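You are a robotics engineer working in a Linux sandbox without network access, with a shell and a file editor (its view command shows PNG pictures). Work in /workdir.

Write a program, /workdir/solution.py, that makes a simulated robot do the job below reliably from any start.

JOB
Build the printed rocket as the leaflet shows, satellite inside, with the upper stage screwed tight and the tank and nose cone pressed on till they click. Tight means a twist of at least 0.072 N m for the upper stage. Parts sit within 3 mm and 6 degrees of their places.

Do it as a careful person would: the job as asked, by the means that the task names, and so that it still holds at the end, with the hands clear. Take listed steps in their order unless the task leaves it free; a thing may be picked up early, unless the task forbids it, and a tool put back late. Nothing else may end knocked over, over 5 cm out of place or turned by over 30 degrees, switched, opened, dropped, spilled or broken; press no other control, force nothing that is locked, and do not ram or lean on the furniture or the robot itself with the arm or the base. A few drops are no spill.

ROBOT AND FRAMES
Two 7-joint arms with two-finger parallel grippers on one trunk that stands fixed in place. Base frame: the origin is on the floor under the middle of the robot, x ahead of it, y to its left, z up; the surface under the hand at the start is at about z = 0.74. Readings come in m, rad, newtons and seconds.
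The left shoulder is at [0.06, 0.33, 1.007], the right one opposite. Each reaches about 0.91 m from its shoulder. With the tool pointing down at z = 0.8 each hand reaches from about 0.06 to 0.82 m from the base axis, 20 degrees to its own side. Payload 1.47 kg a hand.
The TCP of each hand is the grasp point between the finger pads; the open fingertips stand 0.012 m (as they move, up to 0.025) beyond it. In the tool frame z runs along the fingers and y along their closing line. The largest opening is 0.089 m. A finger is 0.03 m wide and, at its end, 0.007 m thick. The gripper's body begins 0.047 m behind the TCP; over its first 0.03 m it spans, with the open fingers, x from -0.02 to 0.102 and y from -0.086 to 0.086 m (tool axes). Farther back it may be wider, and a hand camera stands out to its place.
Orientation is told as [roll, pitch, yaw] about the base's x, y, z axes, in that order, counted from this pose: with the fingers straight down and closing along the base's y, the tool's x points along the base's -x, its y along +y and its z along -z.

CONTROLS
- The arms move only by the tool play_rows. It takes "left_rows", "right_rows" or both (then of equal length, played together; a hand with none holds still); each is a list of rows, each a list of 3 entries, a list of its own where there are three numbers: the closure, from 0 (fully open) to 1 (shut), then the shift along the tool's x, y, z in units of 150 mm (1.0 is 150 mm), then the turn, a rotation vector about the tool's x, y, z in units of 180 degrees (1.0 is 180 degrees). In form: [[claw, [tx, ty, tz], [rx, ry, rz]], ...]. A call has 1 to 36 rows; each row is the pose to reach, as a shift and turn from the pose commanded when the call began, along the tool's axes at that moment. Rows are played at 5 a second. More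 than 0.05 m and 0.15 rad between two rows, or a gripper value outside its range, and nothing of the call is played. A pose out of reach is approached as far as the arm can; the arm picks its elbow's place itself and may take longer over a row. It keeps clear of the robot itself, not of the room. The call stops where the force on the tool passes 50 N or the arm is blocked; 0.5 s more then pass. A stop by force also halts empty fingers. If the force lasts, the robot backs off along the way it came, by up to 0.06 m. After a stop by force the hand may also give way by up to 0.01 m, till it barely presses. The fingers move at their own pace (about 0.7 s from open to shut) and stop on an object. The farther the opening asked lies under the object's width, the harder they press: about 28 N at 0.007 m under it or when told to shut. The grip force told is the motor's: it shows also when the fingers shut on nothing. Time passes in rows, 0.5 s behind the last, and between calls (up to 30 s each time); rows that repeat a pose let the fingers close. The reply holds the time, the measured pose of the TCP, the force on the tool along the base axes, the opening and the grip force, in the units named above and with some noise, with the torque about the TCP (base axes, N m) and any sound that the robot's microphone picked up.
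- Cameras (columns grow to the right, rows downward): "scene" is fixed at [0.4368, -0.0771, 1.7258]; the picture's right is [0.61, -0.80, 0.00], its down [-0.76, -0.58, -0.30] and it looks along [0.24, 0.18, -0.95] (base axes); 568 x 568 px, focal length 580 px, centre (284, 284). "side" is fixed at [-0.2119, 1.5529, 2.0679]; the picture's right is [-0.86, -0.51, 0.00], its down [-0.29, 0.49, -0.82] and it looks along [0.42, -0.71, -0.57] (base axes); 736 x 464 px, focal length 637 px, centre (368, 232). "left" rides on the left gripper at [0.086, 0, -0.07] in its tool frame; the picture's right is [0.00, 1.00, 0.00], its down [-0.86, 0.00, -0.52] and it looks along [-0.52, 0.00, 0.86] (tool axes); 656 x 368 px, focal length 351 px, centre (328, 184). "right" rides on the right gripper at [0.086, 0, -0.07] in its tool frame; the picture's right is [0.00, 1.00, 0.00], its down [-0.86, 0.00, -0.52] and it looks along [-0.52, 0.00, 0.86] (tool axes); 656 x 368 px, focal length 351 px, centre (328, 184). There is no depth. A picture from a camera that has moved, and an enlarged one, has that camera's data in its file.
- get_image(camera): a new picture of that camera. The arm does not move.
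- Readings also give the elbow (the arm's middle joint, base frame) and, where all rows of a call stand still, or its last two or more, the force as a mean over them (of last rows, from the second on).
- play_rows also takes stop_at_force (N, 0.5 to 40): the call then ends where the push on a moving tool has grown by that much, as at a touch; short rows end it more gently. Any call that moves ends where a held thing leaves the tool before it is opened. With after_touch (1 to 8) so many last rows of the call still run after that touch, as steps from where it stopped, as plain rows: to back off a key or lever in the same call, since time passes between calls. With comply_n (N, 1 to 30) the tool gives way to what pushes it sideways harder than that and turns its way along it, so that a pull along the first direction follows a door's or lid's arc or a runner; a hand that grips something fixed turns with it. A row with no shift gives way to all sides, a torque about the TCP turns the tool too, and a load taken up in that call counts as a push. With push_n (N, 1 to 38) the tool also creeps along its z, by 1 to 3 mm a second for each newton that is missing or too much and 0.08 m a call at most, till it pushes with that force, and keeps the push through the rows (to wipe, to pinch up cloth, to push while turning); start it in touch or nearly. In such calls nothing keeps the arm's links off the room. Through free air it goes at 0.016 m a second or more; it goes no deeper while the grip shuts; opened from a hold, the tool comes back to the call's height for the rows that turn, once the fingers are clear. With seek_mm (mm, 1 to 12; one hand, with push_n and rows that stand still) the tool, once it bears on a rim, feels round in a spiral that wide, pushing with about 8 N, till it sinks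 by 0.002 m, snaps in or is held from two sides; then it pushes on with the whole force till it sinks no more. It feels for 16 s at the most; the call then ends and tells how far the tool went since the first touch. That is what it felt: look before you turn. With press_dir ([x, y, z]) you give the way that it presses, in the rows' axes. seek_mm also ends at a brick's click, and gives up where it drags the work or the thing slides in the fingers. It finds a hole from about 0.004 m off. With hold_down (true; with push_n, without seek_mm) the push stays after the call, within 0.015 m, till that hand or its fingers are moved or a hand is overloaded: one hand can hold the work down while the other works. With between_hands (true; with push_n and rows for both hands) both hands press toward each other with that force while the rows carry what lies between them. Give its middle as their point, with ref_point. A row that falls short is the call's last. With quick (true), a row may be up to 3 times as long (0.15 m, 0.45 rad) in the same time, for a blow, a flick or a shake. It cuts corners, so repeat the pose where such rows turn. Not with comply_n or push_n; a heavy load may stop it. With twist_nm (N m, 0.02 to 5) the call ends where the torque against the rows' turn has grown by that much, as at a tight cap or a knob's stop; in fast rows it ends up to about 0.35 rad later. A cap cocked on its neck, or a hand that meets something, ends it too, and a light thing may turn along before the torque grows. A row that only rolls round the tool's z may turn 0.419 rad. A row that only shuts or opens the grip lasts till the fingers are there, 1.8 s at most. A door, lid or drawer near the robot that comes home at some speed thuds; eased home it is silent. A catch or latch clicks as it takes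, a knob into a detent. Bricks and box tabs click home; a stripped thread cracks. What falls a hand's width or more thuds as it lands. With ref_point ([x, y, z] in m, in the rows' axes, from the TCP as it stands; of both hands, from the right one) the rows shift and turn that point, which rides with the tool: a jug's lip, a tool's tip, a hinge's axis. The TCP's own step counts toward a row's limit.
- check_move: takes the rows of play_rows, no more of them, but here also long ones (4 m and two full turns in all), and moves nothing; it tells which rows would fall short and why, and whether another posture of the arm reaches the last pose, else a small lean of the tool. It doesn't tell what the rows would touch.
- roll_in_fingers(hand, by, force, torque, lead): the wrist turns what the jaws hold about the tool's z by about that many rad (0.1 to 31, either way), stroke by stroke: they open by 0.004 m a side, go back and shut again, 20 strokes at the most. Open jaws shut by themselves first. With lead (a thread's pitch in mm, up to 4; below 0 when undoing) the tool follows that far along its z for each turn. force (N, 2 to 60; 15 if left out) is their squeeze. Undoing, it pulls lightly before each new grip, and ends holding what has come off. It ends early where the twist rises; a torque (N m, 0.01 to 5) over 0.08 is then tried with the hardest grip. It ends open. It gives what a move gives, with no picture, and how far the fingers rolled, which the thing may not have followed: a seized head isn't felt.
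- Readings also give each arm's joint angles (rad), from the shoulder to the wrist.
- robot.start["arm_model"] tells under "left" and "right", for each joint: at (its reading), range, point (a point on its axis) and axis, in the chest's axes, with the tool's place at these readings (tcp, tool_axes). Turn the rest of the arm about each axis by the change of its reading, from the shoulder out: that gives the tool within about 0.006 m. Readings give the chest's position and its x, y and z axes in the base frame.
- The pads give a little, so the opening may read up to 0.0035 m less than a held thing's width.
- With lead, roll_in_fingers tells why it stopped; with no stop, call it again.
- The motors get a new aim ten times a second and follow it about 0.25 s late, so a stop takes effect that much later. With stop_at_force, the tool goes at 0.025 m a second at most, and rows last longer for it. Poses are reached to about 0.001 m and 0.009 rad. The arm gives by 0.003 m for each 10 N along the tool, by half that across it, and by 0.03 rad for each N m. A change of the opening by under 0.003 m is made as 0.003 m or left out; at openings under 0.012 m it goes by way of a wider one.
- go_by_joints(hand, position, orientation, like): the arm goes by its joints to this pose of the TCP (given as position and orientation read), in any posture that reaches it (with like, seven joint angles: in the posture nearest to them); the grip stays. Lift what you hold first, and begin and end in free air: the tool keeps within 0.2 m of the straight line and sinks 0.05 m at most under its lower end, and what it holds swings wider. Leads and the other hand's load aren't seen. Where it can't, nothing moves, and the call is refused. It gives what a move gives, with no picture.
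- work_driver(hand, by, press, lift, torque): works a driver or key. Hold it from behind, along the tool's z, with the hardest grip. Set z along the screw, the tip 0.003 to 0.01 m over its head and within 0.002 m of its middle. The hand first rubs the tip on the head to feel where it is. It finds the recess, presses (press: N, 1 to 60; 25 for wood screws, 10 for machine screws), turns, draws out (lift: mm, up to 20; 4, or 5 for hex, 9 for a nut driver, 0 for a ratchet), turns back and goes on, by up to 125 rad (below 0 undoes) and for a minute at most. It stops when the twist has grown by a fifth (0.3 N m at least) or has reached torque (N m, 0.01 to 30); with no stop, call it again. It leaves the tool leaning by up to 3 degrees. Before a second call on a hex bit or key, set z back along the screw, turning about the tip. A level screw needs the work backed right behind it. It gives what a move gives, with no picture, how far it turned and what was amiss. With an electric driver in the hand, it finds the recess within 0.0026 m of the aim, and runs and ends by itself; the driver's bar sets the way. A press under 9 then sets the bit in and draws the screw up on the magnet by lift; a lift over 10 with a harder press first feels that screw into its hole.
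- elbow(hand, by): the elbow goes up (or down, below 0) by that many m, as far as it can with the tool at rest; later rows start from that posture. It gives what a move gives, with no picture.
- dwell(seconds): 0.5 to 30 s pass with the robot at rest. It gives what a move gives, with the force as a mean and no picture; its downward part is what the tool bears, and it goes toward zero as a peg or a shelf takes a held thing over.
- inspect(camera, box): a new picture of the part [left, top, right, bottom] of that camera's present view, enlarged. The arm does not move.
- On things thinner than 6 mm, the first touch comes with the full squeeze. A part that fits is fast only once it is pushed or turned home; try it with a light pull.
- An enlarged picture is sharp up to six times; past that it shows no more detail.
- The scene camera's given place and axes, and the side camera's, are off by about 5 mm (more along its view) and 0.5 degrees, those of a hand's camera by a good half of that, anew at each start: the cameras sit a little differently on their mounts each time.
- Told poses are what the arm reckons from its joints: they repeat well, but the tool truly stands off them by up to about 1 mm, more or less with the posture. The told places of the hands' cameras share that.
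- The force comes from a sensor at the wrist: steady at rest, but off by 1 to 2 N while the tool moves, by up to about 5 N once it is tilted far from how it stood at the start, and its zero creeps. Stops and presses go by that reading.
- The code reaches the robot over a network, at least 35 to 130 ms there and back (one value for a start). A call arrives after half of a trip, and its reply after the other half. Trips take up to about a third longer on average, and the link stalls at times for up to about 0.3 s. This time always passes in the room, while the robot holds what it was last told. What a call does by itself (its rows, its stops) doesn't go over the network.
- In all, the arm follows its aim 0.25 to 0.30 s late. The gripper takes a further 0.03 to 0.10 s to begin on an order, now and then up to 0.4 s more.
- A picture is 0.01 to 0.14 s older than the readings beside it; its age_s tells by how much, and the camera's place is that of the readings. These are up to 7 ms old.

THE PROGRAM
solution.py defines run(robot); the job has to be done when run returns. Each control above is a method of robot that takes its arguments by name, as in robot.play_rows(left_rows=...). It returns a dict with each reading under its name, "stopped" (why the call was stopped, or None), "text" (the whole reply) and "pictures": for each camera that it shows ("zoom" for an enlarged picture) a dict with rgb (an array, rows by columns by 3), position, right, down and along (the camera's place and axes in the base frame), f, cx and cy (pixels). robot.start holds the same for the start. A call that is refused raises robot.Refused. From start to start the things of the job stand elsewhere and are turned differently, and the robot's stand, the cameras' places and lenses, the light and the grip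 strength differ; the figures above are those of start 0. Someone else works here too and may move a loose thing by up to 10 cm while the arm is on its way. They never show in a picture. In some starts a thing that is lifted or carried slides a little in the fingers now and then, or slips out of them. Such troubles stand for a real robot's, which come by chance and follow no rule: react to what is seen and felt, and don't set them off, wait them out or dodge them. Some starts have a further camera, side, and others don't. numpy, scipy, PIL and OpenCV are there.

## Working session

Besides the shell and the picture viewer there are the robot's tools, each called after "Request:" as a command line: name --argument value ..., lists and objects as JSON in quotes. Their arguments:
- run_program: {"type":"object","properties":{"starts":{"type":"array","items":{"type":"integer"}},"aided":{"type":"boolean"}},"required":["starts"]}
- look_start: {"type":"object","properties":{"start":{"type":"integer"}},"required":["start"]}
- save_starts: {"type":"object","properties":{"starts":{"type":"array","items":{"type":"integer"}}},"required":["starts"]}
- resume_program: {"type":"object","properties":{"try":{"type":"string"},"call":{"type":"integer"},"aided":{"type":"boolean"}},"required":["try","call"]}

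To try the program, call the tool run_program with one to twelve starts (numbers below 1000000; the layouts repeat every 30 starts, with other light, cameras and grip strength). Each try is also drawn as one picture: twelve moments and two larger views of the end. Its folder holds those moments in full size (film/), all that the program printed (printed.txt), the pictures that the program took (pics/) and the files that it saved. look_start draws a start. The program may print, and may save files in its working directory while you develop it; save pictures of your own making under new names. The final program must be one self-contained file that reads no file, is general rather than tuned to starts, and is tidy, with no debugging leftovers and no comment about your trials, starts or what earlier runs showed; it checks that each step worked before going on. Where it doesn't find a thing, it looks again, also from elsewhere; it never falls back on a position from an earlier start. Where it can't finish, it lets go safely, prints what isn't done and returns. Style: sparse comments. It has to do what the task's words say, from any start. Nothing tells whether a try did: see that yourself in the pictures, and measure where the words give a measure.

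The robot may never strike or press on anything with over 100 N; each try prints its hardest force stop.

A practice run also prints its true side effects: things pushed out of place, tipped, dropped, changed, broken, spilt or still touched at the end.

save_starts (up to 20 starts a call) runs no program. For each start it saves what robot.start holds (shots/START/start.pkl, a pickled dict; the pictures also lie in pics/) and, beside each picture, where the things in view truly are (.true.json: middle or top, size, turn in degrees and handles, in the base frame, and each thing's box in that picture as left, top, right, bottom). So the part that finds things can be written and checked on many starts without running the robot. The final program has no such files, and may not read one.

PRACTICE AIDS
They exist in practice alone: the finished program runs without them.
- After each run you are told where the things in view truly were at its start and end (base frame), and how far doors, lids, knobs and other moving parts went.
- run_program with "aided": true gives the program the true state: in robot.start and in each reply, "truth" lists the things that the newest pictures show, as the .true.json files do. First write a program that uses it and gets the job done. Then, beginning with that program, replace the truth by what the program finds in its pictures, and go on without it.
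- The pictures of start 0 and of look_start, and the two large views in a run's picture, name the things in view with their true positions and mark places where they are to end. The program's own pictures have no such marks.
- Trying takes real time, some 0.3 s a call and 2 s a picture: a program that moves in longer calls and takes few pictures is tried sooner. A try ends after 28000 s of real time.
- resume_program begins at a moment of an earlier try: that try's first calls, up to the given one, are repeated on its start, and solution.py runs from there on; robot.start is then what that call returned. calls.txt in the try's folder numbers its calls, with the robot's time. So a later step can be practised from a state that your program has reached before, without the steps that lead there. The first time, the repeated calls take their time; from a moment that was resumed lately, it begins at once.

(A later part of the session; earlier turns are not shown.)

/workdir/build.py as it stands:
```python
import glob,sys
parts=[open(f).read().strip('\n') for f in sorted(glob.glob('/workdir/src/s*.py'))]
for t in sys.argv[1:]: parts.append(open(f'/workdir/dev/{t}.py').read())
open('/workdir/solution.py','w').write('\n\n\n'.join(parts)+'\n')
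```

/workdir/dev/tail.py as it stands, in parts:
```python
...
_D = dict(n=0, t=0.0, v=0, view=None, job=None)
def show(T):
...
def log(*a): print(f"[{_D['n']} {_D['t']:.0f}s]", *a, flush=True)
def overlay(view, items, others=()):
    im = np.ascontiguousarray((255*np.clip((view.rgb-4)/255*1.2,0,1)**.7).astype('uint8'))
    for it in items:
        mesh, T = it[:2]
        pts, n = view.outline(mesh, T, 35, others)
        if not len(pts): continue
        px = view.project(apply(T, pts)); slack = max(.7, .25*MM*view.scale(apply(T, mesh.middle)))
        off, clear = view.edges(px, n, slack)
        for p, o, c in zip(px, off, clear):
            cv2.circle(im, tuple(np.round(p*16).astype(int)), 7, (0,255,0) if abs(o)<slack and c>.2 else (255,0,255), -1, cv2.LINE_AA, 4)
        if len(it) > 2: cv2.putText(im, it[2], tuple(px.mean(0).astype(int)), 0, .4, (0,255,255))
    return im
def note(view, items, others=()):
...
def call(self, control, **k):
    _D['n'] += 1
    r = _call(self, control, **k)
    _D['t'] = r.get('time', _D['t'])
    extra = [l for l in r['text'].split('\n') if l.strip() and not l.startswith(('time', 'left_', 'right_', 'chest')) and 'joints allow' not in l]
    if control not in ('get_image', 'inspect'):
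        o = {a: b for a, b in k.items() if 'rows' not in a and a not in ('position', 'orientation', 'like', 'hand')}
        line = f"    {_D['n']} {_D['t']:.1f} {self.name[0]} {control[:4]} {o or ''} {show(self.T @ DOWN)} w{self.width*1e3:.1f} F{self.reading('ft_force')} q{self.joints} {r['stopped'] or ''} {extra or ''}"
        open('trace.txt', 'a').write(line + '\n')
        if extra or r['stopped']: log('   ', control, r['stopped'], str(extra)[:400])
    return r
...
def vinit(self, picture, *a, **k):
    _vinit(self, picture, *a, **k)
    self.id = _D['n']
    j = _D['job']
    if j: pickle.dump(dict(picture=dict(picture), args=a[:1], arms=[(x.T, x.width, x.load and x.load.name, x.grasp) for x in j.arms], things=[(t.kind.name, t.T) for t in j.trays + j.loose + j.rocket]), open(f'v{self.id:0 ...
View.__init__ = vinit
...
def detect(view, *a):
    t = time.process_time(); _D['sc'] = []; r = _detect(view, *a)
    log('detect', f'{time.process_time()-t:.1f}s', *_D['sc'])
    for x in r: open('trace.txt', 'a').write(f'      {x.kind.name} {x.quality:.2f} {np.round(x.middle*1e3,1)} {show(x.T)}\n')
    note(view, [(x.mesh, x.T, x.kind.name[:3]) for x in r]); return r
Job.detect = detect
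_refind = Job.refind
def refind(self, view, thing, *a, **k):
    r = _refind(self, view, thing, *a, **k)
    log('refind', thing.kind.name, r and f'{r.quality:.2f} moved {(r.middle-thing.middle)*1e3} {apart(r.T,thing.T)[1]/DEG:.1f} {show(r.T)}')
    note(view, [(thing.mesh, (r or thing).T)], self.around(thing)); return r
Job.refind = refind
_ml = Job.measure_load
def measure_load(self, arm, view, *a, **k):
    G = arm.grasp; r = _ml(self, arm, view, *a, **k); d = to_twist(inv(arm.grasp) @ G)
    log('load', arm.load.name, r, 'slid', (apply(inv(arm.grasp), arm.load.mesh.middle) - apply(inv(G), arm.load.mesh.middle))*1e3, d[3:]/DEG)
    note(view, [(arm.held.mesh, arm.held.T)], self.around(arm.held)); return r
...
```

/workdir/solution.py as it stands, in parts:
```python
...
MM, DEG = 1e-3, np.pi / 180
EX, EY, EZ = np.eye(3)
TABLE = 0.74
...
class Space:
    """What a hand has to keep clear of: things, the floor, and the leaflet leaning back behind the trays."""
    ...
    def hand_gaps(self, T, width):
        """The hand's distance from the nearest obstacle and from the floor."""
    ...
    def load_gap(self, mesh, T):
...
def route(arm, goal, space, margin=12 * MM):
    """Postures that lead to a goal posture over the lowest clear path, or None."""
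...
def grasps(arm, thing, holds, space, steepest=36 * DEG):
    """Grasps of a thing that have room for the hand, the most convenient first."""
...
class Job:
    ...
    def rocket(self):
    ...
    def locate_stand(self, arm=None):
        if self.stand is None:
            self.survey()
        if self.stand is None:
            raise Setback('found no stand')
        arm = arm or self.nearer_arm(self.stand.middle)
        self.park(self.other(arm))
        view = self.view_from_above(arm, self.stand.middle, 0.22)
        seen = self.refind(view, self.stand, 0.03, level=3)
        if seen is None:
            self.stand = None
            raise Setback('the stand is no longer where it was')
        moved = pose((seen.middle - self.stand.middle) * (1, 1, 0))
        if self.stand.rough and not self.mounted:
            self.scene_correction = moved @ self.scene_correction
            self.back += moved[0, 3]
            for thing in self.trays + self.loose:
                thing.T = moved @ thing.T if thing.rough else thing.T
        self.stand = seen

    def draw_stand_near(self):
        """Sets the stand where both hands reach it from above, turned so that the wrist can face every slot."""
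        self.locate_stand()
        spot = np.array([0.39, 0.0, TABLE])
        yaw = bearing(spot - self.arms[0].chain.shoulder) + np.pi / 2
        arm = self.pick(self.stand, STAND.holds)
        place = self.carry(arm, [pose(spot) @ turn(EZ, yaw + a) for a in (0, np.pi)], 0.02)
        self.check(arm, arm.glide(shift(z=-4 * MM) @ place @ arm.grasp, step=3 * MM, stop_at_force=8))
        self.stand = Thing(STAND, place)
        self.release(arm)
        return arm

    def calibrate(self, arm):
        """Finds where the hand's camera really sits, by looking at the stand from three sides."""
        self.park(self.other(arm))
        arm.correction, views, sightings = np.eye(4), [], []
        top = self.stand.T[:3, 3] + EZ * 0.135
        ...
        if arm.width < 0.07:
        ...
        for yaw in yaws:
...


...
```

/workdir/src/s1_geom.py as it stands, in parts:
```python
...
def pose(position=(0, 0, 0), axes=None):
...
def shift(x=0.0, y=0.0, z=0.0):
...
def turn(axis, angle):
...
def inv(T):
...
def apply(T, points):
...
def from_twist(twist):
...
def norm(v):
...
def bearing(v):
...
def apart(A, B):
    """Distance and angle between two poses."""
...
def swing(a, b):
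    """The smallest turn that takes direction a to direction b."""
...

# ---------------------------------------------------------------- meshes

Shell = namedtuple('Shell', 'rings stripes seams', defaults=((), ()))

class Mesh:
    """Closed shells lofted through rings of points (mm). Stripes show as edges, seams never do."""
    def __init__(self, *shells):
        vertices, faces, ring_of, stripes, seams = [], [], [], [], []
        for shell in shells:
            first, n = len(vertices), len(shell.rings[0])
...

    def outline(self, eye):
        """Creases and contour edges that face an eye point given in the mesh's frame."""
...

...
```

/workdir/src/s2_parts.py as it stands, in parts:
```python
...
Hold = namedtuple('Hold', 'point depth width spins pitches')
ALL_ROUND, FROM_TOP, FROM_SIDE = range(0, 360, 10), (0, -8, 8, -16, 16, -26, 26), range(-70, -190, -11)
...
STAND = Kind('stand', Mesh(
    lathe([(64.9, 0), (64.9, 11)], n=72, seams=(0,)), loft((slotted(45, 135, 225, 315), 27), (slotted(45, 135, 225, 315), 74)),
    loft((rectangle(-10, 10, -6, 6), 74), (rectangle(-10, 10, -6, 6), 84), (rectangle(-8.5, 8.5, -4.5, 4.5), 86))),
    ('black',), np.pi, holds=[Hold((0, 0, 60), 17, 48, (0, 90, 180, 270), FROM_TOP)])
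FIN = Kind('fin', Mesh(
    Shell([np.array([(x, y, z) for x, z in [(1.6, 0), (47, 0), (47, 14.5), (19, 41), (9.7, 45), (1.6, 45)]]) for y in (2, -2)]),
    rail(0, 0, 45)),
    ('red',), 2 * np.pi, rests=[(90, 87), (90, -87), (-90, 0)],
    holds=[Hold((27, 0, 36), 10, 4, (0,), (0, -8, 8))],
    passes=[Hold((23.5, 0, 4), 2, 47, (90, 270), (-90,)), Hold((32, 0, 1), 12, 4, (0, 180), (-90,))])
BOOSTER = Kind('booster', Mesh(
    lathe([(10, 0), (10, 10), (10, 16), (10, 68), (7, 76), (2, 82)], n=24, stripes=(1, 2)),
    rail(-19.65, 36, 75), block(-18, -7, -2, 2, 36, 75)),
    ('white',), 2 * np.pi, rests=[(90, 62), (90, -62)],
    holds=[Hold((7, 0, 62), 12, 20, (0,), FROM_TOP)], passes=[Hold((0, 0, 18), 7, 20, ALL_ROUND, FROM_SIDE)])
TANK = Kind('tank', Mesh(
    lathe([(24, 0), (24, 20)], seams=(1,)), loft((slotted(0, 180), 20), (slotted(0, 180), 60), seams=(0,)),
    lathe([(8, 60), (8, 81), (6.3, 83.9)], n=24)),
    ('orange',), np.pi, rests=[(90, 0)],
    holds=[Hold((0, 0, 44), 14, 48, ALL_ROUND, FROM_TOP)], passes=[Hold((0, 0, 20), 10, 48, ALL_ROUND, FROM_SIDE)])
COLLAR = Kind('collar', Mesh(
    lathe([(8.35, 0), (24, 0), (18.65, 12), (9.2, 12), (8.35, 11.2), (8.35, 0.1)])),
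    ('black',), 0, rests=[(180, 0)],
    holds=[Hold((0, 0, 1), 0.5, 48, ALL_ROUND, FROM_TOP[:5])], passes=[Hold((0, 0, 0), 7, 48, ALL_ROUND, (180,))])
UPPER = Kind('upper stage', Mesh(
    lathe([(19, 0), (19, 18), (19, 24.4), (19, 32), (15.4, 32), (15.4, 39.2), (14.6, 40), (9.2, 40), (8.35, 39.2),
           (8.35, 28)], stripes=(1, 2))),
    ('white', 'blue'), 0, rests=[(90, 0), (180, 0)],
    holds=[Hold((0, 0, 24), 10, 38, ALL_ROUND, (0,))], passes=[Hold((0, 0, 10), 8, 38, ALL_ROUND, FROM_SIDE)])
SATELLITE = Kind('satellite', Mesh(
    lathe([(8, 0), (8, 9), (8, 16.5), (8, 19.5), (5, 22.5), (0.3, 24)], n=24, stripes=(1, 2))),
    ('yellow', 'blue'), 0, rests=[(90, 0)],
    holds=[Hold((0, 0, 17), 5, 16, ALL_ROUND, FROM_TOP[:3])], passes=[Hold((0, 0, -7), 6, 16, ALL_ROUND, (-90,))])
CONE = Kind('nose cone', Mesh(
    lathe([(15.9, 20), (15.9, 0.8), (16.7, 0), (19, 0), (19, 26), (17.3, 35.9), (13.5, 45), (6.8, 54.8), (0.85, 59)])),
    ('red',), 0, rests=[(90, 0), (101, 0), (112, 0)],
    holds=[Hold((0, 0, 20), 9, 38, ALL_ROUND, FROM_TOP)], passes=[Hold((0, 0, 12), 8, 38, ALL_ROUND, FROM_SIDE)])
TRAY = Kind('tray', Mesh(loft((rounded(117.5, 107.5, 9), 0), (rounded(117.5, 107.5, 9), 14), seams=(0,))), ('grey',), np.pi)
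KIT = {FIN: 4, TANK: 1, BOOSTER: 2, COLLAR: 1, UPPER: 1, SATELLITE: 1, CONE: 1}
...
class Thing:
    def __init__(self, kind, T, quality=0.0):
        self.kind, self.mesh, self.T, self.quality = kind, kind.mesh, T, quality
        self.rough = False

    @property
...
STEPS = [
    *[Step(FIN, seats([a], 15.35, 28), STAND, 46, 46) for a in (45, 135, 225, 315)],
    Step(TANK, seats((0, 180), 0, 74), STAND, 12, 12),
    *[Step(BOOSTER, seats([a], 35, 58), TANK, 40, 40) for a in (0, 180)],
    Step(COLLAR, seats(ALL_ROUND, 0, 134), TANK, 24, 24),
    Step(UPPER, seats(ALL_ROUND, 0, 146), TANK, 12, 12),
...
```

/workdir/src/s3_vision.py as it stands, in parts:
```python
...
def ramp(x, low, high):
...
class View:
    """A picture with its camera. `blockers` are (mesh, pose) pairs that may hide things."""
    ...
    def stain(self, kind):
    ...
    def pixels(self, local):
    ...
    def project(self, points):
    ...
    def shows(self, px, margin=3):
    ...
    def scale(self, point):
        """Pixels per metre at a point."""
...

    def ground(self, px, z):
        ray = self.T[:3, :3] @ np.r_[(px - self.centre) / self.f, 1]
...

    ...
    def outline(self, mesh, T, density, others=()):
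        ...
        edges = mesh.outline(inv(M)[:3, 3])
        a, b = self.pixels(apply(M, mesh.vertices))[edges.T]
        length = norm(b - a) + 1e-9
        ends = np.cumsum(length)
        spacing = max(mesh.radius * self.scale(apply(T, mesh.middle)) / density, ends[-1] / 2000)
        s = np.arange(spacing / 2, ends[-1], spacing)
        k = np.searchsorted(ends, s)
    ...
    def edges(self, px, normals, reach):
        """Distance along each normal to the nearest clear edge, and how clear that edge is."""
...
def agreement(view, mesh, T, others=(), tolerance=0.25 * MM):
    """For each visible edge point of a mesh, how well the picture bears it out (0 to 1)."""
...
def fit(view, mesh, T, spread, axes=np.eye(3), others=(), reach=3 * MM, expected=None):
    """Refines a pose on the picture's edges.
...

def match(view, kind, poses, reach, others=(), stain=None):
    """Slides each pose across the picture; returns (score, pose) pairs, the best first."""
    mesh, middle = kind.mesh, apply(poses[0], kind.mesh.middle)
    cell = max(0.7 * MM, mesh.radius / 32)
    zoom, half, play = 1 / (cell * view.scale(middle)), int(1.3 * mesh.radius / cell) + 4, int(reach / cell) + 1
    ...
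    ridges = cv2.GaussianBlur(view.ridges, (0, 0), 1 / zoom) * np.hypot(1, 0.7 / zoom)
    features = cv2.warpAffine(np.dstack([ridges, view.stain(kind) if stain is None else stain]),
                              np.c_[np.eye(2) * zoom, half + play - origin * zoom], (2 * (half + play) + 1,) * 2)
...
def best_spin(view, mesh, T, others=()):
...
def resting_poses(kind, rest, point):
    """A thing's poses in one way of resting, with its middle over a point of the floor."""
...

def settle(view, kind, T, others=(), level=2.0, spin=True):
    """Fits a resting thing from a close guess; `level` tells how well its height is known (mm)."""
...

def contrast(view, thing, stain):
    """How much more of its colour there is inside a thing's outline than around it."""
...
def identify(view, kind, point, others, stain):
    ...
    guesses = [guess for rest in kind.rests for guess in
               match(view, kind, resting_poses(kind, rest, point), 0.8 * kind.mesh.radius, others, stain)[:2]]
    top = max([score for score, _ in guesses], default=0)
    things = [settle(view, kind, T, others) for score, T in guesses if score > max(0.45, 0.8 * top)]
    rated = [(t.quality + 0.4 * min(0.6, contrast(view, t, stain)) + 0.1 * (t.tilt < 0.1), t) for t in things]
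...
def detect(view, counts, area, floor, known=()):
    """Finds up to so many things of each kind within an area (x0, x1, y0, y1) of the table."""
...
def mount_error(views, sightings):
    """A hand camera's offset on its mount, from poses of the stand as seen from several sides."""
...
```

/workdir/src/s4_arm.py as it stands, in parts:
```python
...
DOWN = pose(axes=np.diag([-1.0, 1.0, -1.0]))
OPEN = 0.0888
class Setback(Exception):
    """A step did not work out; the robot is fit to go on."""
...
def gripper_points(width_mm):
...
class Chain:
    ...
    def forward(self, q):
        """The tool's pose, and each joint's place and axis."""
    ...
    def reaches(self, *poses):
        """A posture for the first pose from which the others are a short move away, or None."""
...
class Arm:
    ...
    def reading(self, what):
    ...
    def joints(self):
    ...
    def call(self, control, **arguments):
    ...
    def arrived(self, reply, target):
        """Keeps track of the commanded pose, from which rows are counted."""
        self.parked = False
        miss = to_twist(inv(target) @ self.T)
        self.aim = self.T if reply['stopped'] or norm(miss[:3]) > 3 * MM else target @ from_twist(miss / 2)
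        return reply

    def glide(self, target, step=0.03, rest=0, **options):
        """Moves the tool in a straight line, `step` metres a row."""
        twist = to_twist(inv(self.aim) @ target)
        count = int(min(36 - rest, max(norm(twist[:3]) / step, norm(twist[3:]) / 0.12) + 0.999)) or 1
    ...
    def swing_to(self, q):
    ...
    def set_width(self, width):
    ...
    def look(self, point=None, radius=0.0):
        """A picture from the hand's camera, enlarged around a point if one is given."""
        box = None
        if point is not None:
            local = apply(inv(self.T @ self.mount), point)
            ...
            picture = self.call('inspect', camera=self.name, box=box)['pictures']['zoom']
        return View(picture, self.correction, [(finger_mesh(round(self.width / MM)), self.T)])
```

```bash
cd /workdir && python3 - <<'E'
p='src/s1_geom.py'; s=open(p).read()
s=s.replace("""        vertices, faces, ring_of, stripes, seams = [], [], [], [], []
""","""        self.shells = shells
        vertices, faces, ring_of, stripes, seams = [], [], [], [], []
""")
s=s.replace('''    def outline(self, eye):''','''    def joined(self, other, T):
        """This mesh with another one set at a pose."""
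        return Mesh(*self.shells, *[shell._replace(rings=apply(T, np.array(shell.rings) * MM) / MM) for shell in other.shells])

    def outline(self, eye):''')
open(p,'w').write(s)

p='src/s2_parts.py'; s=open(p).read()
s=s.replace("""    def __init__(self, kind, T, quality=0.0):
        self.kind, self.mesh, self.T, self.quality = kind, kind.mesh, T, quality
        self.rough = False
""","""    def __init__(self, kind, T, quality=0.0):
        self.kind, self.mesh, self.T, self.quality = kind, kind.mesh, T, quality
""")
s=s.replace("holds=[Hold((27, 0, 36), 10, 4, (0,), (0, -8, 8))]","holds=[Hold((27, 0, 33), 9, 4, (0,), (0, 8, 16))]")
s=s.replace("""    ('black',), 0, rests=[(180, 0)],
    holds=[Hold((0, 0, 1), 0.5, 48, ALL_ROUND, FROM_TOP[:5])], passes=[Hold((0, 0, 0), 7, 48, ALL_ROUND, (180,))])""",
"""    ('black',), 0, holds=[Hold((0, 0, 2), 0.5, 47, ALL_ROUND, FROM_TOP[:5])])""")
s=s.replace("holds=[Hold((0, 0, 17), 5, 16,","holds=[Hold((0, 0, 18), 5, 16,")
open(p,'w').write(s)

p='src/s3_vision.py'; s=open(p).read()
s=s.replace("""        a, b = self.pixels(apply(M, mesh.vertices))[edges.T]
        length = norm(b - a) + 1e-9
        ends = np.cumsum(length)
        spacing = max(mesh.radius * self.scale(apply(T, mesh.middle)) / density, ends[-1] / 2000)
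""","""        a, b = self.pixels(apply(M, mesh.vertices))[edges.T]
        length = norm(b - a) * ((np.maximum(a, b) > 0) & (np.minimum(a, b) < self.size)).all(axis=1) + 1e-9
        ends = np.cumsum(length)
        spacing = max(min(150, mesh.radius * self.scale(apply(T, mesh.middle))) / density, ends[-1] / 3000)
""")
a=s.index('def match'); b=s.index('    cell = ')
s=s[:a]+'''def match(view, mesh, poses, reach, stain, others=()):
    """Slides each pose across the picture; returns (score, pose) pairs, the best first."""
    middle = apply(poses[0], mesh.middle)
'''+s[b:]
s=s.replace("cell = max(0.7 * MM, mesh.radius / 32)","cell = np.clip(mesh.radius / 32, 0.7 * MM, 2.5 * MM)")
s=s.replace("view.stain(kind) if stain is None else stain","stain")
s=s.replace("match(view, kind, resting_poses(kind, rest, point), 0.8 * kind.mesh.radius, others, stain)","match(view, kind.mesh, resting_poses(kind, rest, point), 0.8 * kind.mesh.radius, stain, others)")
a=s.index('def settle'); b=s.index('def contrast')
s=s[:a]+'''def settle(view, thing, T, others=(), level=2.0):
    """Fits a resting thing from a close guess; `level` tells how well its height is known (mm)."""
    mesh, tilt = thing.mesh, 0.2 * level if abs(T[2, 2]) > 0.995 else 4
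    spread = (10, 10, level, tilt, tilt, 15)
    T = fit(view, mesh, T, spread, others=others, reach=np.clip(mesh.radius / 20, 2.5 * MM, 5 * MM))
    if mesh in (STAND.mesh, TANK.mesh):
        T = fit(view, mesh, best_spin(view, mesh, T, others), spread, others=others, reach=1.5 * MM)
    seen = Thing(thing.kind, T, agreement(view, mesh, T, others).mean())
    seen.mesh = mesh
    return seen


'''+s[b:]
s=s.replace("things = [settle(view, kind, T, others) for","things = [settle(view, Thing(kind, T), T, others) for")
s=s.replace("def settle(view, thing, T, others=(), level=2.0):","def settle(view, kind, T, others=(), level=2.0, mesh=None):")
s=s.replace("    mesh, tilt = thing.mesh, 0.2 * level","    mesh, tilt = mesh or kind.mesh, 0.2 * level")
s=s.replace("""    seen = Thing(thing.kind, T, agreement(view, mesh, T, others).mean())
    seen.mesh = mesh
    return seen
""","""    return Thing(kind, T, agreement(view, mesh, T, others).mean(), mesh)
""")
s=s.replace("settle(view, Thing(kind, T), T, others)","settle(view, kind, T, others)")
open(p,'w').write(s)
p='src/s2_parts.py'; s=open(p).read()
s=s.replace("""    def __init__(self, kind, T, quality=0.0):
        self.kind, self.mesh, self.T, self.quality = kind, kind.mesh, T, quality
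""","""    def __init__(self, kind, T, quality=0.0, mesh=None):
        self.kind, self.mesh, self.T, self.quality = kind, mesh or kind.mesh, T, quality
""")
open(p,'w').write(s)
E
cat > src/s6_job.py <<'E'
# ---------------------------------------------------------------- the workplace

SEARCH_ORDER = (TANK, CONE, FIN, SATELLITE, UPPER, BOOSTER, COLLAR)


class Workplace:
    """Knows what is where, and moves the hands among it."""

    def __init__(self, robot):
        readings = dict(robot.start)
        self.arms = [Arm(robot, readings, name) for name in ('left', 'right')]
        self.trays, self.loose, self.rocket, self.mounted = [], [], None, []
        self.back = 0.9
        self.scene_offset = np.zeros(3)

    def other(self, arm):
        return self.arms[arm is self.arms[0]]

    def nearer_arm(self, point):
        return self.arms[int(point[1] < 0)]

    @property
    def things(self):
        return self.loose + [self.rocket] if self.rocket else self.loose

    def space(self, arm, without=None):
        things, other = [t for t in self.trays + self.things if t is not without], self.other(arm)
        if other.parked:
            return Space(things, self.back)
        load = [apply(other.held.T, other.load.mesh.points)] if other.load and without is not other.load else []
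        return Space(things, self.back, [apply(other.T, gripper_points(round(other.width / MM))), *load])

    def around(self, thing):
        """The things that may hide a thing from a camera."""
        near = self.things + [arm.held for arm in self.arms if arm.load]
        return [(t.mesh, t.T) for t in near if 1e-6 < norm(t.middle - thing.middle) < 0.25]

    # ------------------------------------------------------------ moving about

    def travel(self, arm, goal, without=None):
        path = route(arm, goal, self.space(arm, without))
        if path is None:
            raise Setback('found no clear way')
        for q in path:
            if np.abs(q - arm.joints).max() < 0.3 and abs(q[2] - arm.joints[2]) < 0.1:
                reply = arm.glide(arm.chain.forward(q)[0])
            else:
                reply = arm.swing_to(q)
            if reply['stopped']:
                raise Setback(f'stopped on the way: {reply["stopped"]}')

    def park(self, arm):
        if not arm.parked:
            side = arm.chain.side
            self.travel(arm, next(arm.chain.postures(shift(0.33, 0.55 * side, 1.02) @ turn(EZ, -1.2 * side) @ DOWN)))
            arm.parked = True

    def view_from_above(self, arm, point, distance, avoid=()):
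        """Brings a hand's camera over a point, from a side other than those to avoid; returns its picture."""
        self.park(self.other(arm))
        space, options = self.space(arm), []
        for yaw, pitch in product(range(0, 360, 30), (16, 0)):
            T = turn(EZ, yaw * DEG) @ DOWN @ turn(EY, pitch * DEG)
            camera = T @ arm.mount
            T[:3, 3] = point - distance * camera[:3, 2] - camera[:3, 3]
            q = next(arm.chain.postures(T), None)
            if q is not None and all(apart(T, U)[1] > 1.0 for U in avoid):
                options.append((np.abs(q - arm.joints).max() + 3 * abs(q[2]) - pitch / 16, q))
        for _, q in sorted(options, key=lambda option: option[0]):
            if space.gap(arm, q, arm.width) > 0.03:
                self.travel(arm, q)
                return arm.look()
        raise Setback('found no place to look from')

    # ------------------------------------------------------------ finding things

    def scene(self, whole=None, point=None, radius=0.0):
        """The scene camera's picture, or a part of the whole one, enlarged."""
        if whole is None:
            picture = self.arms[0].call('get_image', camera='scene')['pictures']['scene']
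        else:
            box = whole.window(point, radius)
            picture = self.arms[0].call('inspect', camera='scene', box=box)['pictures']['zoom']
        return View({**picture, 'position': picture['position'] + self.scene_offset})

    def missing(self):
        placed = [kind for kind, _ in self.mounted] + [t.kind for t in self.loose] + [arm.load for arm in self.arms]
        return {kind: KIT[kind] - placed.count(kind) for kind in SEARCH_ORDER if KIT[kind] > placed.count(kind)}

    def gather(self, view, point, radius):
        """Adds the missing parts that a picture shows around a point."""
        area = point[0] - radius, min(point[0] + radius, self.back + 0.01), point[1] - radius, point[1] + radius
        self.loose += detect(view, self.missing(), area, Space(self.trays, self.back).floor, self.things)

    def survey(self):
        """Finds everything anew in the scene camera, with the arms out of its way."""
        for arm in self.arms:
            self.park(arm)
        whole, area = self.scene(), (0.25, 0.9, -0.55, 0.55)
        self.trays = detect(whole, {TRAY: 2}, area, lambda point: TABLE) or self.trays
        if self.rocket is None:
            self.find_rocket(whole, area)
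        if self.trays and not self.mounted:
            self.back = max(apply(t.T, t.mesh.vertices)[:, 0].max() for t in self.trays + [self.rocket] if t)
        self.loose = []
        tiles = [np.array([x, y, TABLE]) for x, y in product((0.41, 0.66), (0, 0.24, -0.24, 0.46, -0.46))]
        for point in [tray.middle for tray in self.trays] + tiles:
            if self.missing() and whole.shows(whole.project(point), -50):
                self.gather(self.scene(whole, point, 0.18), point, 0.14)

    def find_rocket(self, whole, area):
        self.rocket = next(iter(detect(whole, {STAND: 1}, area, lambda point: TABLE)), None)

    def refind(self, view, thing, reach, level=1.0):
        """Brings a thing's pose up to date if a picture shows it near the known one."""
        others = self.around(thing)
        for score, T in match(view, thing.mesh, [thing.T], reach, view.stain(thing.kind), others):
            seen = settle(view, thing.kind, T, others, level, thing.mesh)
            if seen.quality > 0.5:
                thing.T, thing.quality = seen.T, seen.quality
                return True
        return False

    def find(self, kind):
        """A loose part of this kind: one that stands, and the nearest, first."""
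        places = [t.middle for t in self.trays]
        places += [np.array([x, y, TABLE]) for x, y in product((0.4, 0.62), (0.1, 0.3, -0.1, -0.3))]
        if not any(t.kind is kind for t in self.loose):
            self.survey()
        for place in places:
            arm, tried = self.nearer_arm(place), []
            for _ in range(2):
                known = [t for t in self.loose if t.kind is kind]
                if known:
                    return min(known, key=lambda t: (t.tilt > 0.5, t.middle[0]))
                self.gather(self.view_from_above(arm, place, 0.28, tried), place, 0.16)
                tried.append(arm.T)
        raise Setback(f'found no {kind.name}')

    def lose(self, thing):
        self.loose = [t for t in self.loose if t is not thing]
        self.rocket = None if thing is self.rocket else self.rocket
E
cat > src/s7_hands.py <<'E'
# ---------------------------------------------------------------- taking hold

class Hands(Workplace):
    def plan_grasp(self, arms, thing, holds, usable, steepest=36 * DEG):
        """An arm, a grasp that is usable for what follows, and the posture from which the hand comes in."""
        for arm in arms:
            space, whole = self.space(arm, thing), self.space(arm)
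            for grasp in grasps(arm, thing, holds, space, steepest)[:60]:
                T = thing.T @ grasp.G
                back = next((b for b in np.arange(0.04, 0.11, 0.01) if min(
                    *whole.hand_gaps(T @ shift(z=-b), grasp.opening),
                    Space([thing], 9).hand_gaps(T @ shift(z=-b), 0.0)[0]) > 12 * MM), None)
                q = None if back is None else arm.chain.reaches(T @ shift(z=-back), T, shift(z=0.025) @ T)
                if q is not None and whole.gap(arm, q, grasp.opening) > 8 * MM and usable(arm, grasp):
                    return arm, grasp, q
        raise Setback(f'found no way to take the {thing.kind.name}')

    def pick(self, thing, holds, usable):
        """Grips a thing that rests on the table or in a tray and lifts it clear; returns the arm."""
        arm, looked = self.nearer_arm(thing.middle), False
        for _ in range(5):
            arm, grasp, q = self.plan_grasp([arm, self.other(arm)], thing, holds, usable)
            distance, angle = apart(arm.chain.forward(q)[0], arm.T)
            if looked and distance < 15 * MM and angle < 15 * DEG:
                break
            self.park(self.other(arm))
            arm.set_width(grasp.opening)
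            self.travel(arm, q)
            view, looked = arm.look(), True
            if not self.refind(view, thing, 10 * MM, 1.0 if arm.calibrated else 4.0):
                self.lose(thing)
                raise Setback(f'the {thing.kind.name} is no longer where it was')
            for near in self.loose:
                if near is not thing and norm(near.middle - thing.middle) < 0.1 and view.shows(view.project(near.middle), 40):
                    self.refind(view, near, 8 * MM)
        else:
            raise Setback(f'the {thing.kind.name} keeps moving')
        self.lose(thing)
        self.grip(arm, thing, grasp)
        space = self.space(arm)
        lift = next((h for h in np.arange(0.02, 0.09, 0.01) if space.load_gap(thing.mesh, shift(z=h) @ thing.T) > 12 * MM), 0.09)
        arm.glide(shift(z=lift) @ arm.aim, step=0.012)
        return arm

    def grip(self, arm, thing, grasp):
        """Comes in from the hovering pose, feeling for anything in the way, and shuts the fingers."""
        target = thing.T @ grasp.G
        if abs(arm.width - grasp.opening) > 3 * MM:
            arm.set_width(grasp.opening)
        hover = target @ shift(z=apply(inv(target), arm.T[:3, 3])[2])
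        if apart(hover, arm.T)[0] > 2 * MM or apart(hover, arm.T)[1] > 2 * DEG:
            arm.glide(hover)
        arm.glide(target, step=5 * MM, stop_at_force=5)
        if apply(inv(target), arm.T[:3, 3])[2] > -3 * MM:
            arm.set_width(0)
            if abs(arm.width - grasp.hold.width * MM) < min(4.5 * MM, 0.7 * grasp.hold.width * MM):
                off_centre = apply(inv(arm.T) @ thing.T, np.array(grasp.hold.point) * MM)[1]
                arm.load, arm.grip_width = thing.kind, arm.width
                arm.grasp = inv(thing.T) @ arm.T @ shift(y=off_centre)
                return
            arm.set_width(grasp.opening)
        arm.glide(hover)
        raise Setback(f'missed the {thing.kind.name}')

    def release(self, arm, back=0.05):
        arm.load = None
        arm.set_width(arm.grip_width + 12 * MM)
        arm.glide(arm.aim @ shift(z=-back))

    def measure_load(self, arm, view):
        """Finds how the load sits in the fingers; returns how well the picture bears that out."""
        held = arm.held
        others = self.around(held)
        T = fit(view, held.mesh, held.T, (3, 0.5, 3, 1, 5, 3), arm.T[:3, :3], others)
        if not held.kind.period:
            T = pose(T[:3, 3]) @ swing(held.T[:3, 2], T[:3, 2]) @ pose(axes=held.T[:3, :3])
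        arm.grasp = inv(T) @ arm.T
        return agreement(view, held.mesh, T, others).mean()

    def reachable_places(self, arm, G, width, places, height, space):
        """Those places where the hand has room, each with its cost and the posture so high above it."""
        for place in places:
            T = place @ G
            gap = min(space.hand_gaps(T, width + 12 * MM)) if place[2, 3] > TABLE else 0.02
            q = arm.chain.reaches(shift(z=height) @ T, T) if gap > 1 * MM else None
            if q is not None:
                yield (np.abs(q - arm.joints).max() + 3 * abs(q[2]) + 3 * ramp(abs(q[6]), 2.2, 3) + 20 * MM / gap), place, q

    def carry(self, arm, places, height):
        """Takes the load to so high above the most convenient of several places; returns that place."""
        options = list(self.reachable_places(arm, arm.grasp, arm.grip_width, places, height, self.space(arm)))
        if not options:
            raise Setback(f'cannot reach the place of the {arm.load.name}')
        _, place, q = min(options, key=lambda option: option[0])
        self.travel(arm, q)
        return place
E
cat > src/s8_job.py <<'E'
# ---------------------------------------------------------------- the job

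class Job(Hands):
    def locate_stand(self):
        """Measures the stand with a hand's camera, which also tells the scene camera's error."""
        rough = self.rocket.middle
        view = self.view_from_above(self.nearer_arm(rough), rough, 0.22)
        if not self.refind(view, self.rocket, 0.03, level=4):
            self.lose(self.rocket)
            raise Setback('the stand is no longer where it was')
        moved = (self.rocket.middle - rough) * (1, 1, 0)
        self.scene_offset += moved
        self.back += moved[0]
        for thing in self.trays + self.loose:
            thing.T = pose(moved) @ thing.T

    def draw_stand_near(self):
        """Sets the stand where both hands reach it from above, turned so that the wrist can face every slot."""
        spot = np.array([0.39, 0.0, TABLE])
        yaw = bearing(spot - self.arms[0].chain.shoulder) + np.pi / 2
        arm = self.pick(self.rocket, STAND.holds, lambda arm, grasp: True)
        place = self.carry(arm, [pose(spot) @ turn(EZ, yaw + a) for a in (0, np.pi)], 0.02)
        arm.glide(shift(z=-6 * MM) @ place @ arm.grasp, step=3 * MM, stop_at_force=8)
        self.rocket = Thing(STAND, place)
        self.release(arm)
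        return arm

    def calibrate(self, arm):
        """Finds where the hand's camera really sits, by looking at the stand from three sides."""
        self.park(self.other(arm))
        arm.correction, views, sightings = np.eye(4), [], []
        top = self.rocket.T[:3, 3] + EZ * 0.135
        outward = bearing(top - arm.chain.shoulder) + np.pi
        postures = [next(arm.chain.postures(pose(top) @ turn(EZ, outward + a) @ DOWN)) for a in (-1.75, 0, 1.75)]
        if arm.width < 0.07:
            arm.set_width(OPEN)
        for q in sorted(postures, key=lambda q: -np.sign(arm.joints[6]) * q[6]):
            self.travel(arm, q)
            views.append(arm.look())
            if not self.refind(views[-1], self.rocket, 0.015, level=5):
                self.lose(self.rocket)
                raise Setback('the stand is no longer where it was')
            sightings.append(self.rocket.T)
        arm.correction, arm.calibrated = mount_error(views, sightings), True
        self.rocket.T = upright(views[-1].T @ arm.correction @ inv(views[-1].T) @ sightings[-1])

    def fetch(self, step):
        """Gets a part into a hand, upright; returns the arm."""
        thing = self.find(step.kind)
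        places, space = [self.rocket.T @ seat for seat in step.seats], Space([self.rocket], 9)

        def usable(arm, grasp):
            return any(self.reachable_places(arm, grasp.G, grasp.hold.width * MM, places, (step.clear + 10) * MM, space))

        return self.pick(thing, step.kind.holds, usable)

    def sight(self, arm, step, seat):
        """Measures the load and the rocket in one picture, so that the camera's errors cancel."""
        mouth = apply(self.rocket.T @ seat, (0, 0, step.entry * MM))
        view = arm.look((arm.held.middle + mouth) / 2, 0.05)
        quality = self.measure_load(arm, view)
        others = self.around(self.rocket)
        T = fit(view, self.rocket.mesh, self.rocket.T, (3, 3, 1, 0.2, 0.2, 2), others=others, reach=2 * MM)
        self.rocket.T = T
        return quality, agreement(view, self.rocket.mesh, T, others).mean()

    def mount(self, step):
        arm = self.fetch(step)
        seat = inv(self.rocket.T) @ self.carry(arm, [self.rocket.T @ seat for seat in step.seats], (step.clear + 10) * MM)
        self.sight(arm, step, seat)
        return arm, seat
E
python3 - <<'E'
p='/workdir/src/s1_geom.py'; s=open(p).read()
s=s.replace('''

# ---------------------------------------------------------------- meshes''','''

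def upright(T):
    """The pose set level on the table."""
    return shift(T[0, 3], T[1, 3], TABLE) @ turn(EZ, bearing(T[:3, 0]))


# ---------------------------------------------------------------- meshes''')
open(p,'w').write(s)
p='/workdir/src/s3_vision.py'; s=open(p).read()
s=s.replace('''    def ground(self, px, z):''','''    def window(self, point, radius):
        """The box of pixels, shaped like the picture, that holds a ball around a point."""
        half = np.minimum(max(31, radius * self.scale(point)) * self.size / self.size[1], self.size / 2)
        px = np.clip(self.project(point), half, self.size - half)
        return [int(v) for v in np.r_[px - half, px + half]]

    def ground(self, px, z):''')
open(p,'w').write(s)
p='/workdir/src/s4_arm.py'; s=open(p).read()
a=s.index("        box = None\n"); b=s.index("        return View(picture, self.correction")
s=s[:a]+'''        if point is None:
            picture = self.call('get_image', camera=self.name)['pictures'][self.name]
        else:
            self.lens.T = self.T @ self.mount @ self.correction
            picture = self.call('inspect', camera=self.name, box=self.lens.window(point, radius))['pictures']['zoom']
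'''+s[b:]
s=s.replace('''        """Keeps track of the commanded pose, from which rows are counted."""
''','''        """Keeps track of the commanded pose, from which rows are counted, and of the load."""
''')
s=s.replace('''target @ from_twist(miss / 2)
        return reply
''','''target @ from_twist(miss / 2)
        if self.load and self.width < self.grip_width - min(3 * MM, 0.6 * self.grip_width):
            kind, self.load = self.load, None
            raise Setback(f'the {kind.name} slipped out of the fingers')
        return reply
''')
open(p,'w').write(s)

# debug tail
p='/workdir/dev/tail.py'; s=open(p).read()
s=s.replace("j.trays + j.loose + j.rocket]","j.trays + j.things], mounted=[(k.name, T) for k, T in j.mounted]")
s=s.replace("""        line = f"    {_D['n']}""","""        extra = [e for e in extra if e != r['stopped']]
        line = f"    {_D['n']}""")
s=s.replace("if extra or r['stopped']: log('   ', control, r['stopped'], str(extra)[:400])","""if extra or (r['stopped'] and 'as much as was asked' not in r['stopped']): log('   ', control, (r['stopped'] or '')[:150], str(extra)[:300])""")
s=s.replace("{r['stopped'] or ''} {extra or ''}","{(r['stopped'] or '')[:60]} {extra or ''}")
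s=s.replace("""    log('detect', f'{time.process_time()-t:.1f}s', *_D['sc'])""","""    log('detect', f'{time.process_time()-t:.1f}s', *[f'{x.kind.name[:3]}{x.quality:.2f}' for x in r]); open('trace.txt', 'a').write(' '.join(_D['sc']) + '\\n')""")
s=s.replace("Job.detect = detect\n","")
a=s.index("def refind("); b=s.index("Job.refind = refind")
s=s[:a]+'''def refind(self, view, thing, *a, **k):
    m, T = thing.middle, thing.T
    r = _refind(self, view, thing, *a, **k)
    trace('refind', thing.kind.name, r and f'{thing.quality:.2f} moved {(thing.middle-m)*1e3} {apart(T,thing.T)[1]/DEG:.1f} {show(thing.T)}')
    if not r: log('refind failed', thing.kind.name)
    note(view, [(thing.mesh, thing.T)], self.around(thing)); return r
'''+s[b:]
s=s.replace("def overlay(view","def trace(*a): print(f\"[{_D['n']}]\", *a, file=open('trace.txt', 'a'))\ndef overlay(view")
s=s.replace("log('load', arm.load.name, r,","trace('load', arm.load.name, f'{r:.2f}',")
s+='''
KINDS = {k.name: k for k in [STAND, TRAY, *KIT]}
def save(j, **more):
    st = dict(n=_D['n'], t=_D['t'], trays=[t.T for t in j.trays], loose=[(t.kind.name, t.T) for t in j.loose], rocket=j.rocket and j.rocket.T,
              mounted=[(k.name, T) for k, T in j.mounted], back=j.back, off=j.scene_offset, more=more, readings={k: v for k, v in j.arms[0].readings.items() if k not in ('pictures', 'truth')},
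              arms=[{k: (v.name if k == 'load' and v else v) for k, v in vars(a).items() if k not in ('robot', 'readings', 'chain', 'lens')} for a in j.arms],
              lens=[(a.lens.f, a.lens.centre, a.lens.size) for a in j.arms])
    pickle.dump(st, open(f"s{_D['n']:03d}.pkl", 'wb'))
def restore(robot):
    import base64
    st = pickle.loads(base64.b64decode(STATE))
    pics = {n: dict(position=np.zeros(3), right=EX, down=EY, along=EZ, f=f, cx=c[0] + .5, cy=c[1] + .5, rgb=np.zeros((*sz[::-1], 3))) for n, (f, c, sz) in zip(('left', 'right'), st['lens'])}
    robot.start = {**st['readings'], 'pictures': pics}
    j = Job(robot); _D['n'], _D['t'] = st['n'], st['t']
    j.trays = [Thing(TRAY, T) for T in st['trays']]; j.loose = [Thing(KINDS[k], T) for k, T in st['loose']]
    j.mounted = [(KINDS[k], T) for k, T in st['mounted']]; j.back, j.scene_offset = st['back'], st['off']
    if st['rocket'] is not None:
        j.rocket = Thing(STAND, st['rocket'])
        for k, T in j.mounted: j.rocket.mesh = j.rocket.mesh.joined(k.mesh, T)
    for a, d in zip(j.arms, st['arms']):
        vars(a).update(d); a.load = a.load and KINDS[a.load]
    return j, st['more']
'''
open(p,'w').write(s)
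open('/workdir/build.py','w').write('''import glob,sys,base64
parts=[open(f).read().strip('\\n') for f in sorted(glob.glob('/workdir/src/s*.py'))]
for t in sys.argv[1:]:
    parts.append(f'STATE = {base64.b64encode(open(t,"rb").read())!r}' if t.endswith('.pkl') else open(f'/workdir/dev/{t}.py').read())
open('/workdir/solution.py','w').write('\\n\\n\\n'.join(parts)+'\\n')
''')
E
cat > dev/x1.py <<'E'
def run(robot):
    j = Job(robot)
    j.survey(); j.locate_stand()
    arm = j.draw_stand_near()
    for a in sorted(j.arms, key=lambda a: a is not arm): j.calibrate(a)
    save(j)
    step = STEPS[0]
    arm, seat = j.mount(step)
    save(j, seat=seat)
    log(j.sight(arm, step, seat), show(j.rocket.T), show(inv(j.rocket.T @ seat) @ arm.held.T))
    arm.glide(j.rocket.T @ seat @ shift(z=49 * MM) @ arm.grasp, step=4 * MM)
    log(show(inv(j.rocket.T @ seat) @ arm.held.T))
    log(j.sight(arm, step, seat), show(j.rocket.T), show(inv(j.rocket.T @ seat) @ arm.held.T))
    save(j, seat=seat)
    r = arm.glide(j.rocket.T @ seat @ shift(z=41 * MM) @ arm.grasp, step=1 * MM, stop_at_force=3)
    log(r['stopped'], show(inv(j.rocket.T @ seat) @ arm.held.T), arm.reading('ft_force'), list(r))
    log(j.sight(arm, step, seat), show(j.rocket.T), show(inv(j.rocket.T @ seat) @ arm.held.T))
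    save(j, seat=seat)
E
cat >> dev/tail.py <<'E'
_sight = Job.sight
def sight(self, arm, step, seat):
    T = self.rocket.T; look = arm.look; vs = []
    arm.look = lambda *a: vs.append(look(*a)) or vs[-1]
    try: r = _sight(self, arm, step, seat)
    finally: del arm.look
    trace('sight', r, 'rocket moved', show(inv(T) @ self.rocket.T), 'load at', show(inv(self.rocket.T @ seat) @ arm.held.T))
    for v in vs: v.items = []; note(v, [(arm.held.mesh, arm.held.T), (self.rocket.mesh, self.rocket.T)], [(arm.held.mesh, arm.held.T), (self.rocket.mesh, self.rocket.T)])
    return r
Job.sight = sight
E
python3 build.py tail x1 && python3 -m pyflakes solution.py 2>/dev/null | head; cd dev; python3 t_det.py zoom 1 | paste - - -
```

```text
start 1	  3.6s 5 nos*1.00/0.9[tilt17]	  9.1s 6
```

Request:
run_program --starts '[3]'

```text
start 3: the program ran to its end; ended at 87 s after 48 calls; force stops 0; side effects: rk fin2 is still touched; picture: runs/012_start3/film.png
truly, at the start (base frame, m): rocket stand middle [0.714, 0.037, 0.783], turned 179.0 degrees; rocket fin middle [0.613, 0.317, 0.766], turned -90.0 degrees; rocket fin middle [0.697, 0.317, 0.766], turned -90.0 degrees; rocket fin middle [0.613, 0.227, 0.766], turned -90.0 degrees; rocket fin middle [0.697, 0.227, 0.766], turned -90.0 degrees; rocket booster middle [0.75, 0.32, 0.785], turned 0.0 degrees; rocket booster middle [0.75, 0.23, 0.785], turned 0.0 degrees; rocket collar middle [0.739, -0.212, 0.75], turned -90.0 degrees; model satellite middle [0.589, -0.163, 0.756], turned -90.0 degrees; fuel tank middle [0.735, -0.116, 0.786], turned -85.0 degrees; upper stage middle [0.641, -0.131, 0.764], turned 6.0 degrees; nose cone middle [0.653, -0.216, 0.773], turned -90.0 degrees;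 rocket section tray middle [0.673, -0.164, 0.747], turned -90.0 degrees
truly, at the end (base frame, m): rocket stand middle [0.389, -0.001, 0.783], turned -135.0 degrees; rocket fin middle [0.612, 0.317, 0.766], turned -90.0 degrees; rocket fin middle [0.696, 0.317, 0.766], turned -90.0 degrees; rocket fin middle [0.389, 0.037, 0.831], turned 89.0 degrees; rocket fin middle [0.696, 0.227, 0.766], turned -90.0 degrees; rocket booster middle [0.75, 0.32, 0.785], turned 0.0 degrees; rocket booster middle [0.749, 0.23, 0.785], turned 0.0 degrees; rocket collar middle [0.739, -0.212, 0.75], turned -90.0 degrees; model satellite middle [0.589, -0.163, 0.756], turned -90.0 degrees; fuel tank middle [0.735, -0.116, 0.786], turned -85.0 degrees; upper stage middle [0.641, -0.131, 0.764], turned 6.0 degrees; nose cone middle [0.653, -0.216, 0.773], turned -90.0 degrees; rocket section tray middle [0.673, -0.164, 0.747], turned -90.0 degrees; fin tray middle [0.674, 0.275, 0.748], turned -90.0 degrees
[3 7s] detect 1.0s tra0.74 tra0.63
[3 7s] detect 0.4s sta0.72
[4 7s] detect 3.7s tan0.81 nos0.81 sat0.75 upp0.74 col0.82
[5 7s] detect 5.3s fin0.82 fin0.79 fin0.77 fin0.73 boo0.71 boo0.68
[26 49s] mount [3.18 1.29 2.78] [-0.14  0.03 -0.04] [388.3  -1.2 740.3][-0.  -0.1 44.7] [388.   -1.3 739.8][ 0.   0.  44.8] [388.2  -1.4 739.9][ 0.   0.1 44.8]
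[33 63s] mount [-2.15  0.44  4.72] [-0.11 -0.01  0.03] [389.2  -2.3 739.7][-0.1 -0.  45.1] [389.1  -2.4 740. ][-0.  0. 45.] [389.   -2.3 740.3][ 0.1  0.1 45. ]
[44 82s] (np.float64(0.7526459506931424), np.float64(0.8058289805399736)) [388.4  -1.7 740.6][-0.2  0.2 44.8] [-1.2 -0.5 55.8][-0.4 -0.1  0.6]
[45 84s] [-0.4 -0.8 49.2][-0.2  0.2 -0.1]
[46 84s] (np.float64(0.7018647147741263), np.float64(0.8073325252046127)) [388.2  -1.7 740.7][-0.2  0.2 44.7] [-0.8 -0.7 49.8][-0.2 -0.1  0.2]
[47 87s] None [-0.2 -0.1 40.4][-0.2 -0.2  0.1] [ 0.2  0.6 -0.3] ['stopped', 'text', 'time', 'left_position', 'left_orientation', 'left_ft_force', 'left_moment', 'left_width', 'left_grip_force', 'left_joint angles', 'left_elbow', 'right_position', 'right_orientation', 'right_ft_force', 'right_moment', 'right_width', 'right_grip_force', 'right_joint angles', 'right_elbow', "left joints allow a turn about the tool's z of", 'chest position', 'chest axes', 'pictures']
[48 87s] (np.float64(0.7126237119096279), np.float64(0.7982091831753909)) [388.3  -1.9 740.5][-0.1  0.2 44.8] [ 0.1 -0.2 40. ][-0.1 -0.1  0.6]
```

```bash
cd /workdir && rm -f v/a.png; ls runs/012_start3/ | tr '\n' ' '; ls runs/012_start3/pics | wc -l; grep -v "^      \|^tra\|^tan\|^nos\|^sta" runs/012_start3/trace.txt | sed -n '30,80p' | sed 's/ q\[.*\]//' | cut -c1-170;  python3 mont.py v/a.png 2 1.2 runs/012_start3/o03[7-9].png runs/012_start3/o04[468].png
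```

```text
calls.txt film film.png o003.png o004.png o005.png o007.png o010.png o022.png o024.png o026.png o029.png o031.png o033.png o037.png o043.png o044.png o046.png o048.png pics printed.txt s033.pkl s043.pkl s046.pkl s048.pkl solution.py trace.txt v003.pkl v004.pkl v005.pkl v007.pkl v010.pkl v022.pkl v024.pkl v026.pkl v029.pkl v031.pkl v033.pkl v037.pkl v043.pkl v044.pkl v046.pkl v048.pkl 40
    32 62.9 r go_b  [388.3  -1.3 874.4][  0.2   0.1 -34.6] w88.8 F[-0.2  0.2  0.2]  
[33] refind stand 0.80 moved [-5.02  2.98  0.24] 0.3 [387.6   1.3 743.9][ 0.2  0.1 45. ]
    34 67.7 r go_b  [ 330.1 -550.4 1020.2][-0.2  0.1 68.5] w88.8 F[ 0.   0.2 -0.1]  
    35 69.1 l play  [ 330.   550.4 1020.4][  0.1  -0.1 -68.8] w17.9 F[ 0.   0.3 -0.1]  
    36 71.7 l go_b  [618.4 226.2 832.6][  0.5  -0.2 -89.4] w17.9 F[-0.1  0.1  0.1]  
[37] refind fin 0.80 moved [-6.69 -2.42  0.57] 0.8 [612.4 249.4 743.8][  0.2  -0.2 -90.2]
[37] refind fin 0.68 moved [-6.78 -2.49  0.03] 0.4 [696.7 249.3 743.4][  0.3  -0.3 -89.1]
    38 73.8 l play  [612.6 221.9 832.7][  0.5  -0.2 -89.9] w17.9 F[-0.3  0.1 -0.3]  
    39 76.2 l play {'stop_at_force': 5} [612.  222.5 792.2][  0.4  -0.2 -90.4] w17.9 F[ 0.   0.4 -0.1]  
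    40 77.1 l play  [612.1 222.6 792.1][  0.    0.1 -90.3] w3.9 F[0.3 0.3 0. ]  
    41 78.1 l play  [612.1 222.3 812.2][ -0.    0.1 -90.4] w3.9 F[-0.1  0.1 -0.4]  
    42 81.9 l go_b  [388.9  40.6 872.3][-0.3  0.3 90.1] w3.9 F[-0.2  0.2 -0.4]  
[43] load fin 0.72 slid [ 1.09  0.47 -0.96] [ 0.39  0.01 -0.19]
[43] sight (np.float64(0.7243657715748204), np.float64(0.8175779507883916)) rocket moved [0.  1.  0.7][-0.1  0.2 -0.1] load at [-1.5 -0.5 56.4][-0.5 -0.2  0.5]
[44] load fin 0.75 slid [-0.35 -0.11  0.76] [-0.13  0.19 -0.02]
[44] sight (np.float64(0.7526459506931424), np.float64(0.8058289805399736)) rocket moved [-0.  -0.1 -0.1][-0.   0.  -0.1] load at [-1.2 -0.5 55.8][-0.4 -0.1  0.6]
    45 84.2 l play  [389.7  41.6 865.5][-0.1  0.5 89.4] w3.9 F[ 0.  -0.1 -0.4]  
[46] load fin 0.70 slid [ 0.68  0.44 -0.9 ] [ 0.07 -0.3  -0.21]
[46] sight (np.float64(0.7018647147741263), np.float64(0.8073325252046127)) rocket moved [-0.2  0.1  0.1][ 0.  -0.  -0.1] load at [-0.8 -0.7 49.8][-0.2 -0.1  0.2]
    47 87.2 l play {'stop_at_force': 3} [389.1  42.1 856.2][-0.1  0.4 89.3] w3.9 F[ 0.2  0.6 -0.3]  
[48] load fin 0.71 slid [-0.22 -0.17  0.71] [-0.23  0.17 -0.47]
[48] sight (np.float64(0.7126237119096279), np.float64(0.7982091831753909)) rocket moved [-0.1 -0.3 -0.2][0.  0.  0.1] load at [ 0.1 -0.2 40. ][-0.1 -0.1  0.6]
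```

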